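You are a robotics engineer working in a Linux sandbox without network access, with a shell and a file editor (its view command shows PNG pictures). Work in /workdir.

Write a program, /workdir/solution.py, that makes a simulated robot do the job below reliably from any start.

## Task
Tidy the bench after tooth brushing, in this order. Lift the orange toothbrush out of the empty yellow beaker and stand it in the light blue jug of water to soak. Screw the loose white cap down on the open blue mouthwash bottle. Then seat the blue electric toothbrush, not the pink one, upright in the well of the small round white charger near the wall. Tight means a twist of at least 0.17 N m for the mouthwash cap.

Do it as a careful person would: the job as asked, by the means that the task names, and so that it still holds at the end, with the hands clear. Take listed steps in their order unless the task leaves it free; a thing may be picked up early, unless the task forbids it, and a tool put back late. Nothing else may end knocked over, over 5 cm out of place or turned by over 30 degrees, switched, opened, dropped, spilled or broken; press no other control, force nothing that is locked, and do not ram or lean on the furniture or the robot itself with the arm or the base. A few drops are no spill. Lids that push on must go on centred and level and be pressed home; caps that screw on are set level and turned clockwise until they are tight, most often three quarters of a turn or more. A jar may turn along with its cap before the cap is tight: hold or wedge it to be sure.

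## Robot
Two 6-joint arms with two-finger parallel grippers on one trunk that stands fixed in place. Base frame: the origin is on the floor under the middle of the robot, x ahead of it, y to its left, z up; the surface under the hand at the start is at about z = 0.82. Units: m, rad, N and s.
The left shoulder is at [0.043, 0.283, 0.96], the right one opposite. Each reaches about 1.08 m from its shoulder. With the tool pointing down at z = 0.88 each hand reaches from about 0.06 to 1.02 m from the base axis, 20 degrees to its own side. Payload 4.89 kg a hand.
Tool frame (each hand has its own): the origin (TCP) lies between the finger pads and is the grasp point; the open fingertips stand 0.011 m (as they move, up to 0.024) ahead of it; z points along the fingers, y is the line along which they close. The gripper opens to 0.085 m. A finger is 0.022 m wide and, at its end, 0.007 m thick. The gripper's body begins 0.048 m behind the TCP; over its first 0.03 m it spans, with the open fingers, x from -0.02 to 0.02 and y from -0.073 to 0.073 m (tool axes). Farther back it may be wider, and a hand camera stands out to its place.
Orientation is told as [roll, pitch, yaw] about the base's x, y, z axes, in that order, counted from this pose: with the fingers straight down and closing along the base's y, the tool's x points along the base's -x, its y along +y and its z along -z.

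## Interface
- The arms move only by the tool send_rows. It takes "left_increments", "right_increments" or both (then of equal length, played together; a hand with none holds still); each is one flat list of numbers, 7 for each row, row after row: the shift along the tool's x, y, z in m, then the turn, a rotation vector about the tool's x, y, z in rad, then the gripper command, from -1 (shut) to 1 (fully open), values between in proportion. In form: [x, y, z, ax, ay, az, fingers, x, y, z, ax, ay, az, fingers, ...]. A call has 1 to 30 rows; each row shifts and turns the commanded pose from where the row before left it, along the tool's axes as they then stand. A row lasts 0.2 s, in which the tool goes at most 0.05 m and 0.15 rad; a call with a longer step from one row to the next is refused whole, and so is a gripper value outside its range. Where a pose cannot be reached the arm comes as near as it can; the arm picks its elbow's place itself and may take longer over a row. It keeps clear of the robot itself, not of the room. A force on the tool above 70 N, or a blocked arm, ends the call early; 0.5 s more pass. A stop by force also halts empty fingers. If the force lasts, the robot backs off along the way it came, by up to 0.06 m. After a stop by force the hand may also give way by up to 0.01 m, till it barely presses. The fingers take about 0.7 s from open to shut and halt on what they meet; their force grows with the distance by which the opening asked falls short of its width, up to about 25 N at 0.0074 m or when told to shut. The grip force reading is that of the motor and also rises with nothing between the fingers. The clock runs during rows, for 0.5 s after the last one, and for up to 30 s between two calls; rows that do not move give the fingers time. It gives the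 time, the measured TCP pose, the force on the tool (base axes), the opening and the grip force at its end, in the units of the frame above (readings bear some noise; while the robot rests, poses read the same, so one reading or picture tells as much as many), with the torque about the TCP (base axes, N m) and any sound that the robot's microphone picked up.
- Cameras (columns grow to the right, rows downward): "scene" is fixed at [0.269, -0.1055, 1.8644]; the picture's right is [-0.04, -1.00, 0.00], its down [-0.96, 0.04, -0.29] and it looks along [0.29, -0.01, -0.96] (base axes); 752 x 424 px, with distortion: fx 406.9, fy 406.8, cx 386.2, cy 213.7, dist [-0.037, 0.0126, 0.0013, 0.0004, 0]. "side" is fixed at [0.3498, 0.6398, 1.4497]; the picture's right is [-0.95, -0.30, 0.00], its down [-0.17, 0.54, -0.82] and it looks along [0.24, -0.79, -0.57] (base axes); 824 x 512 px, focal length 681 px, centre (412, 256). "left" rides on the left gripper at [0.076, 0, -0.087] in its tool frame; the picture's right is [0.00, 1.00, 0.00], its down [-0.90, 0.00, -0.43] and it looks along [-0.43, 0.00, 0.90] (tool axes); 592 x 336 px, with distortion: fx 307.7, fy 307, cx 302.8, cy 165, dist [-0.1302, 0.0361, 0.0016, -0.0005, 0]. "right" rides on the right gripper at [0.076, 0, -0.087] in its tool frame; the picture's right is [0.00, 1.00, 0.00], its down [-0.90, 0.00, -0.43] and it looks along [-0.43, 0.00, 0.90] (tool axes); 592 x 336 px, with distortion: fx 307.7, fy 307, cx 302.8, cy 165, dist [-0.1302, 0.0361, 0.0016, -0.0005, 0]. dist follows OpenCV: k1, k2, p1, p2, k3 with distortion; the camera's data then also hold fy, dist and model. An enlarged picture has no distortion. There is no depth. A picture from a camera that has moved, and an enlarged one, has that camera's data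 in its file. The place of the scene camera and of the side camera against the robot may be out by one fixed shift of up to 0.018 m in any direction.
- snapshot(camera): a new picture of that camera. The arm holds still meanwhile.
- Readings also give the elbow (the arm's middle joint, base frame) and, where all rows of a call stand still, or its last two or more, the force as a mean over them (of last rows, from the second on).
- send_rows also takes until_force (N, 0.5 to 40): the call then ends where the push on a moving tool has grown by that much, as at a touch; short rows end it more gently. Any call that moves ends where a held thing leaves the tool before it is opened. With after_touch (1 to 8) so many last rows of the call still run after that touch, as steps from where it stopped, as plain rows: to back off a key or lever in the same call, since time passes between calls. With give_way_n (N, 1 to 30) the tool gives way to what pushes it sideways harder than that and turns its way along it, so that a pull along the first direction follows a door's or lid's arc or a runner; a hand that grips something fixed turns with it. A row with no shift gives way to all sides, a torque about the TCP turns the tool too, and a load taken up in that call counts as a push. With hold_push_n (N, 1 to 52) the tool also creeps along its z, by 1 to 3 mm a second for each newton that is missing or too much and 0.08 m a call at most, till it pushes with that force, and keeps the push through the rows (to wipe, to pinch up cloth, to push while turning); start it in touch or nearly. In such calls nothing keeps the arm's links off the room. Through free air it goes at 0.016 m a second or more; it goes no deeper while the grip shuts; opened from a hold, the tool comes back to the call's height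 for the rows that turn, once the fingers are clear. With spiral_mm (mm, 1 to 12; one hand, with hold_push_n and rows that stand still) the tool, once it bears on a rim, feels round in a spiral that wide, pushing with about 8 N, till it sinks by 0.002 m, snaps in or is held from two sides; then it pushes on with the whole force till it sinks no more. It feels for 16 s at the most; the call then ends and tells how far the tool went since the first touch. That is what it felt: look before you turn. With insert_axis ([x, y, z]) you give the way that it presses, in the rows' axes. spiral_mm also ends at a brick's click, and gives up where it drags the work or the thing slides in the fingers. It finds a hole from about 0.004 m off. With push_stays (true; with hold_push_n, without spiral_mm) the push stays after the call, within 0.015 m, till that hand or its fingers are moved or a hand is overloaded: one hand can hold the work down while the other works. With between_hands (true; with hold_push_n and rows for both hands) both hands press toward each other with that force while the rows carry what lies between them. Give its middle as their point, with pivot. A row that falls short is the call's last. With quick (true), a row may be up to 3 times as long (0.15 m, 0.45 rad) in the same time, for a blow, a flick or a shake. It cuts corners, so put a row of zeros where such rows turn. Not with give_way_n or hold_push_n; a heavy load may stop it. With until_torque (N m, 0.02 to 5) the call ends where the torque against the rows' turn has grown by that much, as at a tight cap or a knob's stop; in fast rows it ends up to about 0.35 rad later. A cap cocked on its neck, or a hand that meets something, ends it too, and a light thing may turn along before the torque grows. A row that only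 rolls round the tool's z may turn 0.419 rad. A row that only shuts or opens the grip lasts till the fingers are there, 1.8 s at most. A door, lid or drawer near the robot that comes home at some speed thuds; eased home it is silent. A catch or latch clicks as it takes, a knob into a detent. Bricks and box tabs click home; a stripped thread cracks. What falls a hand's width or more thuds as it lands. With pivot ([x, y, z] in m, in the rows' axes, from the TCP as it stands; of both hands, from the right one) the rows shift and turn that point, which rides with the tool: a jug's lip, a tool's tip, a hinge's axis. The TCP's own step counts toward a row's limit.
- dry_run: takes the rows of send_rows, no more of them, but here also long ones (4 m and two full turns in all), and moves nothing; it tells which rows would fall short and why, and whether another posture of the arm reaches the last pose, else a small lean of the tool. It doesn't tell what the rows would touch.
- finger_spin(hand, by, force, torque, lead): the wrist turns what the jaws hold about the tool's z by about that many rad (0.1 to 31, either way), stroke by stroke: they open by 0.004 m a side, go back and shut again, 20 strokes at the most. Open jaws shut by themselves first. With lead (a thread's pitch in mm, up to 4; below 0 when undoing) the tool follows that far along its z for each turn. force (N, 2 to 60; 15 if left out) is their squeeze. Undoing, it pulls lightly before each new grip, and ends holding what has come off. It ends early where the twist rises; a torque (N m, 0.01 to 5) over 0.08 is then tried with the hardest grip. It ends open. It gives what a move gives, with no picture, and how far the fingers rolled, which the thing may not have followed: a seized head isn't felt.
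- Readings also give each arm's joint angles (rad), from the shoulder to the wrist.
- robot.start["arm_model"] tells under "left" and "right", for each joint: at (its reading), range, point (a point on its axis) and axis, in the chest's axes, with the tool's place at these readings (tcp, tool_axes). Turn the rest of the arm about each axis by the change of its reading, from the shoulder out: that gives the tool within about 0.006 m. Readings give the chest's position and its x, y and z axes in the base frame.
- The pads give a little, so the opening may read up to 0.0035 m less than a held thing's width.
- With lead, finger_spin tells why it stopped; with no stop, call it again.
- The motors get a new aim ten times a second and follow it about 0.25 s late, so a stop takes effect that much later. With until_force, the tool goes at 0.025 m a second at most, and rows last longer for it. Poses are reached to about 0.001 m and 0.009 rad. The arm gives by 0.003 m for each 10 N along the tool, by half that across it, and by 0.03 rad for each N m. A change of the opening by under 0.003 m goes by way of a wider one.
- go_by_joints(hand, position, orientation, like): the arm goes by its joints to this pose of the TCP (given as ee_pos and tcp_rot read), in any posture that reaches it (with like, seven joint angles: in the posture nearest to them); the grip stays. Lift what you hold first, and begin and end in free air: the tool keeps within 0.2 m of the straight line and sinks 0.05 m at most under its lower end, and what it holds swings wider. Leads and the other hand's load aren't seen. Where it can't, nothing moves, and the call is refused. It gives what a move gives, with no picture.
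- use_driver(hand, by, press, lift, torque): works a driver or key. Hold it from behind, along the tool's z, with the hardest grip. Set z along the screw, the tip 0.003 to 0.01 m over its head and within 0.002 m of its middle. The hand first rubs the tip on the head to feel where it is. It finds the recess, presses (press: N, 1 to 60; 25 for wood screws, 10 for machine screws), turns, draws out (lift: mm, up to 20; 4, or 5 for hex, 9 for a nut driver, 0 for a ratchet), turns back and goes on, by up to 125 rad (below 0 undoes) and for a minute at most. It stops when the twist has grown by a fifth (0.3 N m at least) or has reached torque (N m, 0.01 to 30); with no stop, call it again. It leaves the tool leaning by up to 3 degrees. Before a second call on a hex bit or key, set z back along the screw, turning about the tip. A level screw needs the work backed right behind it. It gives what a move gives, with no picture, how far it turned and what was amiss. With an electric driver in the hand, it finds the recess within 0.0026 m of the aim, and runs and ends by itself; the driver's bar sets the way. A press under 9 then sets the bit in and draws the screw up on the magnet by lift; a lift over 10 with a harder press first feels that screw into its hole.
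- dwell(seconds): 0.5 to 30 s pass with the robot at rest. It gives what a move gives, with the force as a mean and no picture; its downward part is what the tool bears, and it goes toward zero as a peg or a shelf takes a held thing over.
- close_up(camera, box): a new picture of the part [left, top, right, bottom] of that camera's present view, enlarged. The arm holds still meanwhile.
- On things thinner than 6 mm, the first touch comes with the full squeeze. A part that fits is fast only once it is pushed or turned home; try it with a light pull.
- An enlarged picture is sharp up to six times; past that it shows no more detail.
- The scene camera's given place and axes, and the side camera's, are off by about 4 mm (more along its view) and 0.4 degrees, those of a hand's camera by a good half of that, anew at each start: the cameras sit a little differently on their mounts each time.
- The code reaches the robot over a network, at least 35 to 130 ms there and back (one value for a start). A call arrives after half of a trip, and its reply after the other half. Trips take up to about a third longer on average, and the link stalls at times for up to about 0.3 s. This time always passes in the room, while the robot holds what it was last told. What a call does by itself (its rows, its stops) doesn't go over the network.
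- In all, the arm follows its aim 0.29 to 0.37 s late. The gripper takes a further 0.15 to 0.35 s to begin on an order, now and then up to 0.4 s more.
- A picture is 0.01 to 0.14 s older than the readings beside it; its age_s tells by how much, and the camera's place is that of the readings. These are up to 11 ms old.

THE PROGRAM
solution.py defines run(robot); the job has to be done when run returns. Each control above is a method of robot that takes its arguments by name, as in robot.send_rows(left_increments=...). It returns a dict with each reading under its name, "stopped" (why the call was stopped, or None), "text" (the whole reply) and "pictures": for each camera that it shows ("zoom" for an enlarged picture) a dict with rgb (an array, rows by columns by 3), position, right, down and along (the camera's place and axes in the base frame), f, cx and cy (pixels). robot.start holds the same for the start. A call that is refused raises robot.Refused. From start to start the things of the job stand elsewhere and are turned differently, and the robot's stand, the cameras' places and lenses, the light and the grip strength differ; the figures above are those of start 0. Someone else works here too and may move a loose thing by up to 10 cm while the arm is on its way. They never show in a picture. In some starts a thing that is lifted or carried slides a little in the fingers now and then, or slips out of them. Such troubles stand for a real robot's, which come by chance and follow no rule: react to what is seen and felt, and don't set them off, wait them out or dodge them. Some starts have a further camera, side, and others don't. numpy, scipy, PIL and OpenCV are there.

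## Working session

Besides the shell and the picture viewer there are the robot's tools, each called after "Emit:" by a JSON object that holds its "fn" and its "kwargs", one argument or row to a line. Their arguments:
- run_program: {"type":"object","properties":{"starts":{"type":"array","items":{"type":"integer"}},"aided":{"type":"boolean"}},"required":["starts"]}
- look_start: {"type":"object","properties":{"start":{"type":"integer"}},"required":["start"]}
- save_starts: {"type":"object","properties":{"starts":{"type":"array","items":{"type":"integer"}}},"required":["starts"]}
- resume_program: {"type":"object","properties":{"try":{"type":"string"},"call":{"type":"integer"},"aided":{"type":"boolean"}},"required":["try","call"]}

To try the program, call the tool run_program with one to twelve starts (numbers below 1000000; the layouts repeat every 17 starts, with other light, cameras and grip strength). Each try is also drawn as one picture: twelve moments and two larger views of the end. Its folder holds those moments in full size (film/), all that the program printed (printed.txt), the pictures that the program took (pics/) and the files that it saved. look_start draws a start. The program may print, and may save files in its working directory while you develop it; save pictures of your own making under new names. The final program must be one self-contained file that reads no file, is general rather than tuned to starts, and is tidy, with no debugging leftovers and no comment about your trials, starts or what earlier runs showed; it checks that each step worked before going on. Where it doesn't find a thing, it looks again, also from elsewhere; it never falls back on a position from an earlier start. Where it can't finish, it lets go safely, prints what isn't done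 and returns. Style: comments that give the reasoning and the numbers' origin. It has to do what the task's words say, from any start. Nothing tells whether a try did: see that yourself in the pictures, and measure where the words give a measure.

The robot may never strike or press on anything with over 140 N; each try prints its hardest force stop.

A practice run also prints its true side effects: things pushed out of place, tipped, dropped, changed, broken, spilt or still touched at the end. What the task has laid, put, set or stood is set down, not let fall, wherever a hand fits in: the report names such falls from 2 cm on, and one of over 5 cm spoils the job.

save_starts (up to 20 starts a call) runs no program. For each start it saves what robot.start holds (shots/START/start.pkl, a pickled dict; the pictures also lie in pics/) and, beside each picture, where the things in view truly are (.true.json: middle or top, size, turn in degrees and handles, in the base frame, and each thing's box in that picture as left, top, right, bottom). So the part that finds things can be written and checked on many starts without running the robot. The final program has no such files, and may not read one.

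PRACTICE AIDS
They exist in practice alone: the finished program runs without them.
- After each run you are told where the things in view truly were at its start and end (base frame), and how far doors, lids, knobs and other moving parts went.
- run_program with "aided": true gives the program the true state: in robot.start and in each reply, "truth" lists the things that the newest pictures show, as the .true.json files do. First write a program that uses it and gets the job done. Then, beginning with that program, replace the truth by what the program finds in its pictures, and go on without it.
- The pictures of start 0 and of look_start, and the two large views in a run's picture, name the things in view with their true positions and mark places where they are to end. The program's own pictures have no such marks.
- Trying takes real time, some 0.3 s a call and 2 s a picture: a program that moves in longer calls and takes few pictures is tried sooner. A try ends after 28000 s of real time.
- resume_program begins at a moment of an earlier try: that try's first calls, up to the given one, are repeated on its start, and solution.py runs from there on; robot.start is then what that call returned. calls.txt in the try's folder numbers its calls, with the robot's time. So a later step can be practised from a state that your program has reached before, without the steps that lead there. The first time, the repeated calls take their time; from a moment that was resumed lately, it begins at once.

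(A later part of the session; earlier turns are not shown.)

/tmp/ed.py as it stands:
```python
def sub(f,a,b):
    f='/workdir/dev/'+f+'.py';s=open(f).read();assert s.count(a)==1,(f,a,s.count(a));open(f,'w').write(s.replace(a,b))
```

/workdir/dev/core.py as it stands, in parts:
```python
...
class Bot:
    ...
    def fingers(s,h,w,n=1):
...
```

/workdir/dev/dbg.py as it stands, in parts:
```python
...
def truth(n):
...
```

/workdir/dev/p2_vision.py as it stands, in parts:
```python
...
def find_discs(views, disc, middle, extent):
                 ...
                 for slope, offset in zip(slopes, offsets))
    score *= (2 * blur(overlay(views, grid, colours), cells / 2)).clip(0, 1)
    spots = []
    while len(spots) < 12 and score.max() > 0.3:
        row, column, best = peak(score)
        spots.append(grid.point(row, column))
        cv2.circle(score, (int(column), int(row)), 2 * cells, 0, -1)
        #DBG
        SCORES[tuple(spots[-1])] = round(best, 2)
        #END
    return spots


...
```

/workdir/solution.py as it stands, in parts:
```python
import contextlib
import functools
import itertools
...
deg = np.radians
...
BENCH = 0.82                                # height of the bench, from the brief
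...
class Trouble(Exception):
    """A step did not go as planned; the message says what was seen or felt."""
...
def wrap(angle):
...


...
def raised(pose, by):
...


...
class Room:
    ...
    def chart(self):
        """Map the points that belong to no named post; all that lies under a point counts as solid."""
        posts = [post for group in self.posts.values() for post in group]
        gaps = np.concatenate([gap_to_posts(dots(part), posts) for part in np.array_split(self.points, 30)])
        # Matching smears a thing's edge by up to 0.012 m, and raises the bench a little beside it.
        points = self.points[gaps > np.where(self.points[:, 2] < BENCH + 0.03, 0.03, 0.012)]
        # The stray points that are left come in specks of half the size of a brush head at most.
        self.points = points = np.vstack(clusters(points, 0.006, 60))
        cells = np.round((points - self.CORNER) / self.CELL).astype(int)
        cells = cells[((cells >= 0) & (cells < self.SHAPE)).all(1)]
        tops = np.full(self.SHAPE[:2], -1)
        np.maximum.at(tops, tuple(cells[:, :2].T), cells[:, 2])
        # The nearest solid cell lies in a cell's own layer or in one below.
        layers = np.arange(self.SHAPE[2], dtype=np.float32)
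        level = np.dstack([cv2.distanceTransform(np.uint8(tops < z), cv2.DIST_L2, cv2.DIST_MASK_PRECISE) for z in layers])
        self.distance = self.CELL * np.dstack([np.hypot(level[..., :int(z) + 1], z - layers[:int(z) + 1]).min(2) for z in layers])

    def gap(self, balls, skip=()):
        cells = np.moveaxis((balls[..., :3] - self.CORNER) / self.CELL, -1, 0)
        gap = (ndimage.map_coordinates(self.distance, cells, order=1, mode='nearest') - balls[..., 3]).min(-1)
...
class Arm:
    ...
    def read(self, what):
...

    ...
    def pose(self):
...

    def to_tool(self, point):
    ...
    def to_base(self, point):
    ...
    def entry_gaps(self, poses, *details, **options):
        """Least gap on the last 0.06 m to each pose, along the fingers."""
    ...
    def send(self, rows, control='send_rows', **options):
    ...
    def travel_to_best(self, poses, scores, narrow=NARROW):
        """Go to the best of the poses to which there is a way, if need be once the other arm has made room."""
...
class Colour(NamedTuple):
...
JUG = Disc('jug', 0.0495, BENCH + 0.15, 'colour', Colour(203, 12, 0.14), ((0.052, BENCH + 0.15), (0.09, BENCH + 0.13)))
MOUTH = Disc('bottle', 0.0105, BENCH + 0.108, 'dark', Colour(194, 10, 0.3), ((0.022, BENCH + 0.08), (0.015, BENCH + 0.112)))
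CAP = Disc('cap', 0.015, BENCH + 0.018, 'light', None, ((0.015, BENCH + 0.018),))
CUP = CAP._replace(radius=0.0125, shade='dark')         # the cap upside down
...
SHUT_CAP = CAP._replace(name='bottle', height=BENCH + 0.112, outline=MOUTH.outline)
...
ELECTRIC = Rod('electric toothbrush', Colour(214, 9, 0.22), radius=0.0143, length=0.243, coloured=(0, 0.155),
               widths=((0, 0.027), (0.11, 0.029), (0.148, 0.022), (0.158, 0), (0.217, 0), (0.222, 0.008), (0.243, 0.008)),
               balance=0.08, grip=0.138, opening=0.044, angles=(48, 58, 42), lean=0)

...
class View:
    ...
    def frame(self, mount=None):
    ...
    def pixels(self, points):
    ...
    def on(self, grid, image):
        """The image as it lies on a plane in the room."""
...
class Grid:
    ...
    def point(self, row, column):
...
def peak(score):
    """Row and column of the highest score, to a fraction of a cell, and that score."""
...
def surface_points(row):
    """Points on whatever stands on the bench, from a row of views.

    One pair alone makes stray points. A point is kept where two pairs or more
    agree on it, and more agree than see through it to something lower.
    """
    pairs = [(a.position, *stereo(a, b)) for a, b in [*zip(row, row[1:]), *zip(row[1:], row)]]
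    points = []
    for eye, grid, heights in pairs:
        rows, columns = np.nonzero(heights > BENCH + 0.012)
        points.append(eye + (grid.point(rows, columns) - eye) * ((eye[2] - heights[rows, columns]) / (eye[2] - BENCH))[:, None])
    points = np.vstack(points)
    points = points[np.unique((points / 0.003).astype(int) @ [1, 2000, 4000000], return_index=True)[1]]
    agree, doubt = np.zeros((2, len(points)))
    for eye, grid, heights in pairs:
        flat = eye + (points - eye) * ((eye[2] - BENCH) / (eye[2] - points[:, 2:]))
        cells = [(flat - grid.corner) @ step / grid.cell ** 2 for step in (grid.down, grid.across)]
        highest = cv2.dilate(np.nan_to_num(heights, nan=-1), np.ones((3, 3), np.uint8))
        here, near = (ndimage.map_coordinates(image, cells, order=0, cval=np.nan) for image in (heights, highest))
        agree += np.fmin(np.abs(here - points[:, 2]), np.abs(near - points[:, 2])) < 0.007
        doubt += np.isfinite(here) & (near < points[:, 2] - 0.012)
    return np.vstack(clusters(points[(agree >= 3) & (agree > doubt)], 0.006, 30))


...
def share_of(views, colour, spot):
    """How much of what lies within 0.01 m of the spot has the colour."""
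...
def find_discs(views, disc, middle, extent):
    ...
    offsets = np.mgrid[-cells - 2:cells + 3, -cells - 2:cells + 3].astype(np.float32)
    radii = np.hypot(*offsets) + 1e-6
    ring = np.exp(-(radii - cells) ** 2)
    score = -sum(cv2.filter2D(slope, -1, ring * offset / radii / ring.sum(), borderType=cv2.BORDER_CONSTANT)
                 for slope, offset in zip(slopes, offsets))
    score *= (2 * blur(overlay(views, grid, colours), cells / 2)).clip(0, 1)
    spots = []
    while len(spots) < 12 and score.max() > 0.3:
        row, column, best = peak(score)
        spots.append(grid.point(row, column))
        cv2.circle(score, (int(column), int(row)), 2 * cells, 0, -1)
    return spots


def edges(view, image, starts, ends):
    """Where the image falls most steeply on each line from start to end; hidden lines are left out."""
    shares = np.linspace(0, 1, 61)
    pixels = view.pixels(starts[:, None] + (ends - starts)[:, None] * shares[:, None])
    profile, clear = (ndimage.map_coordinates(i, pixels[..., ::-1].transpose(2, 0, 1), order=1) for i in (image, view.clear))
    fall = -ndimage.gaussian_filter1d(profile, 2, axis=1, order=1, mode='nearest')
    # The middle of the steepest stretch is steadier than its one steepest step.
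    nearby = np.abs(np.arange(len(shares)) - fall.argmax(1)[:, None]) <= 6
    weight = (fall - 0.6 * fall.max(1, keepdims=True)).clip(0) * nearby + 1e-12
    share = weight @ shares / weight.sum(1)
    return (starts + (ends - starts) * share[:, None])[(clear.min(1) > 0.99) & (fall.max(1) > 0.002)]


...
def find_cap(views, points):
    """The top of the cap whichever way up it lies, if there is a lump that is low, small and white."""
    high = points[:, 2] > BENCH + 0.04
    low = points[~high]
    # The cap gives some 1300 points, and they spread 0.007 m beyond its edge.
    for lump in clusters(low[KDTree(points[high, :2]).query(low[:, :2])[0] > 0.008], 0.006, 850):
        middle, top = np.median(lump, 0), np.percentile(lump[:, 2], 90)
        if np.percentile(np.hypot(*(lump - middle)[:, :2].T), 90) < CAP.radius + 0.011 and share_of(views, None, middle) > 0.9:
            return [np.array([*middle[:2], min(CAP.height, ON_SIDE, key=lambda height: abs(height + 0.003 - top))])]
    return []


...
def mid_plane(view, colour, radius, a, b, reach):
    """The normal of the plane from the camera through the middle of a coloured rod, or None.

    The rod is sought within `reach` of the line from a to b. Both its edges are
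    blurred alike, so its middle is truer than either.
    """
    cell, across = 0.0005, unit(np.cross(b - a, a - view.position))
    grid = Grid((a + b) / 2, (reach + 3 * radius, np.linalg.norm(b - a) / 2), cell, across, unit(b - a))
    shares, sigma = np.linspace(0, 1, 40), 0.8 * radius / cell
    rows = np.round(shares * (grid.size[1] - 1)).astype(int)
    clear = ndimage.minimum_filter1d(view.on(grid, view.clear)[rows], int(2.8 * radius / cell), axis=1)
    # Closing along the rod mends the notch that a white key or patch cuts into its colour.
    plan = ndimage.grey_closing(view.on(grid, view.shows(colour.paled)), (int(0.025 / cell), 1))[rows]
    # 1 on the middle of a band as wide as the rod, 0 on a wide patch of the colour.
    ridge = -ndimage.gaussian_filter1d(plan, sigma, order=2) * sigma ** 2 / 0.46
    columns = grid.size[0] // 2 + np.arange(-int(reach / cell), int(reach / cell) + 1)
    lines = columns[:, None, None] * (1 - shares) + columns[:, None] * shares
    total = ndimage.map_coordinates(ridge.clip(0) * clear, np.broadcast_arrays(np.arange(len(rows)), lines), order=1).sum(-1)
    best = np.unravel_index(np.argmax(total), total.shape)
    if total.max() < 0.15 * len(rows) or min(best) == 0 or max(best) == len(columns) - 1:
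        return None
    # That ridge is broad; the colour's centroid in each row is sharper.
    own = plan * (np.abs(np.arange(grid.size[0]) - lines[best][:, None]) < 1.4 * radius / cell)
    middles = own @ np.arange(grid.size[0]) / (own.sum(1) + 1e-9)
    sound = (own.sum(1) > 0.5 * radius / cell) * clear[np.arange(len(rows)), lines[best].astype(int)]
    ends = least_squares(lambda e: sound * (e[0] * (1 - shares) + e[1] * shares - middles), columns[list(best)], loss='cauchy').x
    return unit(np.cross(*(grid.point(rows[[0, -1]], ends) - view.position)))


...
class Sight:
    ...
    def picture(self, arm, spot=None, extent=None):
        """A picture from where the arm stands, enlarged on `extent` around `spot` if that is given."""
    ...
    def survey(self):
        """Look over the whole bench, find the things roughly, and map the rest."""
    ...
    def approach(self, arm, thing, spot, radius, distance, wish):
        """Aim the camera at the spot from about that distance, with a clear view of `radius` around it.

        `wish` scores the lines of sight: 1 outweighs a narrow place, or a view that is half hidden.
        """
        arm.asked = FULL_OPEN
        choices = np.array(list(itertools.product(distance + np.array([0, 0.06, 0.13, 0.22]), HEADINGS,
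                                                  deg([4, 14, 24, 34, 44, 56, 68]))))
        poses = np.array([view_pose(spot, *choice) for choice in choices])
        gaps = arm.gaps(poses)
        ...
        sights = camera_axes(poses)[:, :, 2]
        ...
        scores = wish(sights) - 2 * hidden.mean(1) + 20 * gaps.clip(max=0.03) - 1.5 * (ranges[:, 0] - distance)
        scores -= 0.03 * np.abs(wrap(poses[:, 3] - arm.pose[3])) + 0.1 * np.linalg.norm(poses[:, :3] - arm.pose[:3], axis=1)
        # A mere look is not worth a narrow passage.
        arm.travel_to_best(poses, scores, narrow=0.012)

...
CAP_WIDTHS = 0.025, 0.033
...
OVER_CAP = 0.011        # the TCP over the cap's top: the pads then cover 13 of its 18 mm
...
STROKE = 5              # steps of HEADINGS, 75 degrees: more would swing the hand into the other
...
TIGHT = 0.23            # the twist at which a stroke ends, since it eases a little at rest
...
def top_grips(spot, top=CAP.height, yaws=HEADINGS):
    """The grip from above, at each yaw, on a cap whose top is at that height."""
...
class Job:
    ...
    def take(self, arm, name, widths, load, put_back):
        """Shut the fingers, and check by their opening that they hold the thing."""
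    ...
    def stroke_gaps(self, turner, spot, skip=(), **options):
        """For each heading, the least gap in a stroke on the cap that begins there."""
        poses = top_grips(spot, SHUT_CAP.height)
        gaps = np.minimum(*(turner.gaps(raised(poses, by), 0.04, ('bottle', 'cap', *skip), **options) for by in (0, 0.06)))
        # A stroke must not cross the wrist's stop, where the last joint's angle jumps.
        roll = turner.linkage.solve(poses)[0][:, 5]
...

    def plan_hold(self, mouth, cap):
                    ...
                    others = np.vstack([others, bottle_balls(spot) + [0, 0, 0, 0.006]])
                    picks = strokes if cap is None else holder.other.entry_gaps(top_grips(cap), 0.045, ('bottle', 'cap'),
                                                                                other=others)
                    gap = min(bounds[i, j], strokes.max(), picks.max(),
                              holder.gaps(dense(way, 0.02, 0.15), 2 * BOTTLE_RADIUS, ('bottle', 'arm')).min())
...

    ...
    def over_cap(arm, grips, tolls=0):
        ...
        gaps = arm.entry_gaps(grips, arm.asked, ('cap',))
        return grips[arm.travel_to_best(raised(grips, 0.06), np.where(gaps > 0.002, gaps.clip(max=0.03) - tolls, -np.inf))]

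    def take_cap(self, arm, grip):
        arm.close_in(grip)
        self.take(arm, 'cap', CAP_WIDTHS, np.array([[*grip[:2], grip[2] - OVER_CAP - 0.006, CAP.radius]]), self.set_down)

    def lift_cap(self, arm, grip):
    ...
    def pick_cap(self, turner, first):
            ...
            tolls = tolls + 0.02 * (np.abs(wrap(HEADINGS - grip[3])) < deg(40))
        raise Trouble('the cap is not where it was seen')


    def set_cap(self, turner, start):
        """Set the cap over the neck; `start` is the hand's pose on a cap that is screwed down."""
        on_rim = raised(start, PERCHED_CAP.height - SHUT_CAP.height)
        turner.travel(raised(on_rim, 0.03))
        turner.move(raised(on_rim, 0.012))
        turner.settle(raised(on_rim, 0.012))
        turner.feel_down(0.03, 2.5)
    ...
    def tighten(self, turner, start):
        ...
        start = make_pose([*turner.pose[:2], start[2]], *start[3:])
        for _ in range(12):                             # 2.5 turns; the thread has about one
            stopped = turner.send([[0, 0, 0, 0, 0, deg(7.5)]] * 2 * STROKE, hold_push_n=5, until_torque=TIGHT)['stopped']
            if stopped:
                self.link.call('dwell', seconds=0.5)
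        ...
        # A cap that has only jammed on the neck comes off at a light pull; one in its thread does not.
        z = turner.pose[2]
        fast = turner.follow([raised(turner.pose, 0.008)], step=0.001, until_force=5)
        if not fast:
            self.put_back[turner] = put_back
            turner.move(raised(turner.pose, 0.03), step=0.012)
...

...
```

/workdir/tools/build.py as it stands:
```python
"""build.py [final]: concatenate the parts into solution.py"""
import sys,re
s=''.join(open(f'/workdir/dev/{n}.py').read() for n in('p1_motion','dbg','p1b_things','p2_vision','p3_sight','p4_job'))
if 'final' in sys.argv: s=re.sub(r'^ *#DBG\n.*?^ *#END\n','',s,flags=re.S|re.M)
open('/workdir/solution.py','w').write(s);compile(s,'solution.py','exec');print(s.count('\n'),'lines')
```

```bash
cd /workdir && python3 - <<'E'
exec(open('/tmp/ed.py').read())
sub('p1_motion','import contextlib\n','''"""Tidy the bench after tooth brushing.

The hand cameras first survey the bench; their pictures give the rough places of the
things and a map of all else, round which every move is planned. Then, in this order:

1. The orange toothbrush is lifted off the beaker and lowered into the jug till it stands.
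2. One hand holds the open mouthwash bottle while the other sets the cap on it and turns
   it till the wrists feel the twist that counts as tight; a light pull proves the thread.
3. The blue electric toothbrush is lowered into the charger's well till it stands.

Each thing is measured again close up just before it is gripped or entered, since someone
may have moved it, and a held brush is measured too, since it may slide in the fingers.
A step that fails puts back what it holds and is tried again after a new survey.
Units are m, rad, N and s, in the robot's base frame.
"""
import contextlib
''')
sub('p1_motion','''        layers = np.arange(self.SHAPE[2], dtype=np.float32)
        level = np.dstack([cv2.distanceTransform(np.uint8(tops < z), cv2.DIST_L2, cv2.DIST_MASK_PRECISE) for z in layers])
        self.distance = self.CELL * np.dstack([np.hypot(level[..., :int(z) + 1], z - layers[:int(z) + 1]).min(2) for z in layers])
''','''        layers = np.arange(self.SHAPE[2], dtype=np.float32)
        level = np.dstack([cv2.distanceTransform(np.uint8(tops < z), cv2.DIST_L2, cv2.DIST_MASK_PRECISE)
                           for z in layers])
        self.distance = self.CELL * np.dstack([np.hypot(level[..., :n], z - layers[:n]).min(2)
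                                               for n, z in enumerate(layers, 1)])
''')
sub('p1b_things','''Colour(194, 10, 0.3), ((0.022, BENCH + 0.08), (0.015, BENCH + 0.112)))''','''Colour(194, 10, 0.3),
             ((0.022, BENCH + 0.08), (0.015, BENCH + 0.112)))''')
sub('p1b_things','''(0.158, 0), (0.217, 0), (0.222, 0.008), (0.243, 0.008)),''','''(0.158, 0),
                       (0.217, 0), (0.222, 0.008), (0.243, 0.008)),''')
sub('p2_vision','''        points.append(eye + (grid.point(rows, columns) - eye) * ((eye[2] - heights[rows, columns]) / (eye[2] - BENCH))[:, None])
''','''        shares = (eye[2] - heights[rows, columns]) / (eye[2] - BENCH)
        points.append(eye + (grid.point(rows, columns) - eye) * shares[:, None])
''')
sub('p2_vision','''    profile, clear = (ndimage.map_coordinates(i, pixels[..., ::-1].transpose(2, 0, 1), order=1) for i in (image, view.clear))
''','''    profile, clear = (ndimage.map_coordinates(layer, pixels[..., ::-1].transpose(2, 0, 1), order=1)
                      for layer in (image, view.clear))
''')
sub('p2_vision','''        if np.percentile(np.hypot(*(lump - middle)[:, :2].T), 90) < CAP.radius + 0.011 and share_of(views, None, middle) > 0.9:
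''','''        radius = np.percentile(np.hypot(*(lump - middle)[:, :2].T), 90)
        if radius < CAP.radius + 0.011 and share_of(views, None, middle) > 0.9:
''')
sub('p2_vision','''    total = ndimage.map_coordinates(ridge.clip(0) * clear, np.broadcast_arrays(np.arange(len(rows)), lines), order=1).sum(-1)
''','''    cells = np.broadcast_arrays(np.arange(len(rows)), lines)
    total = ndimage.map_coordinates(ridge.clip(0) * clear, cells, order=1).sum(-1)
''')
sub('p2_vision','''middles), columns[list(best)], loss='cauchy').x''','''middles),
                         columns[list(best)], loss='cauchy').x''')
sub('p2_vision','''        row, column, best = peak(score)
        spots.append(grid.point(row, column))''','''        row, column, _ = peak(score)
        spots.append(grid.point(row, column))''')
sub('p2_vision','''round(best, 2)''','''round(_, 2)''')
sub('p3_sight','''        scores -= 0.03 * np.abs(wrap(poses[:, 3] - arm.pose[3])) + 0.1 * np.linalg.norm(poses[:, :3] - arm.pose[:3], axis=1)
''','''        scores -= (0.03 * np.abs(wrap(poses[:, 3] - arm.pose[3]))
                   + 0.1 * np.linalg.norm(poses[:, :3] - arm.pose[:3], axis=1))
''')
sub('p4_job','''        poses = top_grips(spot, SHUT_CAP.height)
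        gaps = np.minimum(*(turner.gaps(raised(poses, by), 0.04, ('bottle', 'cap', *skip), **options) for by in (0, 0.06)))
''','''        poses, skip = top_grips(spot, SHUT_CAP.height), ('bottle', 'cap', *skip)
        gaps = np.minimum(*(turner.gaps(raised(poses, by), 0.04, skip, **options) for by in (0, 0.06)))
''')
sub('p4_job','''                    picks = strokes if cap is None else holder.other.entry_gaps(top_grips(cap), 0.045, ('bottle', 'cap'),
                                                                                other=others)
''','''                    picks = (strokes if cap is None else
                             holder.other.entry_gaps(top_grips(cap), 0.045, ('bottle', 'cap'), other=others))
''')
sub('p4_job','''        return grips[arm.travel_to_best(raised(grips, 0.06), np.where(gaps > 0.002, gaps.clip(max=0.03) - tolls, -np.inf))]
''','''        scores = np.where(gaps > 0.002, gaps.clip(max=0.03) - tolls, -np.inf)
        return grips[arm.travel_to_best(raised(grips, 0.06), scores)]
''')
sub('p4_job','''        self.take(arm, 'cap', CAP_WIDTHS, np.array([[*grip[:2], grip[2] - OVER_CAP - 0.006, CAP.radius]]), self.set_down)
''','''        ball = [*grip[:2], grip[2] - OVER_CAP - 0.006, CAP.radius]
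        self.take(arm, 'cap', CAP_WIDTHS, np.array([ball]), self.set_down)
''')
sub('p4_job','''        for _ in range(12):                             # 2.5 turns; the thread has about one
            stopped = turner.send([[0, 0, 0, 0, 0, deg(7.5)]] * 2 * STROKE, hold_push_n=5, until_torque=TIGHT)['stopped']
''','''        stroke = [[0, 0, 0, 0, 0, deg(7.5)]] * 2 * STROKE
        for _ in range(12):                             # 2.5 turns; the thread has about one
            stopped = turner.send(stroke, hold_push_n=5, until_torque=TIGHT)['stopped']
''')
sub('p4_job','''        z = turner.pose[2]
        fast =''','''        #DBG
        z = turner.pose[2]
        #END
        fast =''')
sub('p4_job','''        raise Trouble('the cap is not where it was seen')

    #DBG
    def probe(self, arm, tag):
        self.sight.picture(arm, arm.to_base([0, 0, OVER_CAP]), 0.03); t = truth('cap')
        print('  cap', tag, t, t and arm.to_tool(t[0]), arm.width, truth('bottle'))
    #END

''','''        raise Trouble('the cap is not where it was seen')

    #DBG
    def probe(self, arm, tag):
        self.sight.picture(arm, arm.to_base([0, 0, OVER_CAP]), 0.03); t = truth('cap')
        print('  cap', tag, t, t and arm.to_tool(t[0]), arm.width, truth('bottle'))

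    #END
''')
E
python3 tools/build.py final && python3 /tmp/unused.py && tail -42 solution.py
```

```text
1901 lines
undefined set()
            self.pick_cap(turner, first)
            self.set_cap(turner, start)
        else:
            self.take_cap(turner, self.over_cap(turner, top_grips(seen, seen[2], [first])))
        self.tighten(turner, start)
        self.capped = True
        self.release(turner)
        self.carry_bottle(holder, home)
        self.sight.note(top, holder.to_base(neck))
        self.release(holder)


@contextlib.contextmanager
def reporting(what):
    """Print a trouble instead of passing it on."""
    try:
        yield
    except Trouble as trouble:
        print(f'{what}: {trouble}.')


def run(robot):
    job, surveyed, undone = Job(robot), False, []
    for step, aim in ((job.soak_brush, 'standing the orange toothbrush in the jug'),
                      (job.cap_bottle, 'screwing the cap down on the mouthwash bottle'),
                      (job.dock_brush, 'seating the electric toothbrush in its charger')):
        for _ in range(4):
            with reporting(f'Trouble in {aim}'):
                if not surveyed:
                    job.sight.survey()
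                surveyed = False
                step()
                surveyed = True
                break
            # Something may have been moved or dropped, so the next attempt begins with a new survey.
            job.recover()
        else:
            undone.append(aim)
    for arm in job.arms:
        with reporting('Could not park'):
            arm.park()
    print('Not done: ' + '; '.join(undone) + '.' if undone else 'The bench is tidy.')
```

```bash
cd /workdir && python3 - <<'E'
exec(open('/tmp/ed.py').read())
sub('p4_job','''    """Print a trouble instead of passing it on."""
    try:
        yield
    except Trouble as trouble:
''','''    """Print a trouble instead of passing it on. A fit that a poor picture leaves without data counts as one."""
    try:
        yield
    except (Trouble, ValueError) as trouble:
''')
E
python3 tools/build.py final && python3 /tmp/unused.py && cp solution.py /workdir/dev/final_v1.py
```

```text
1901 lines
undefined set()
```

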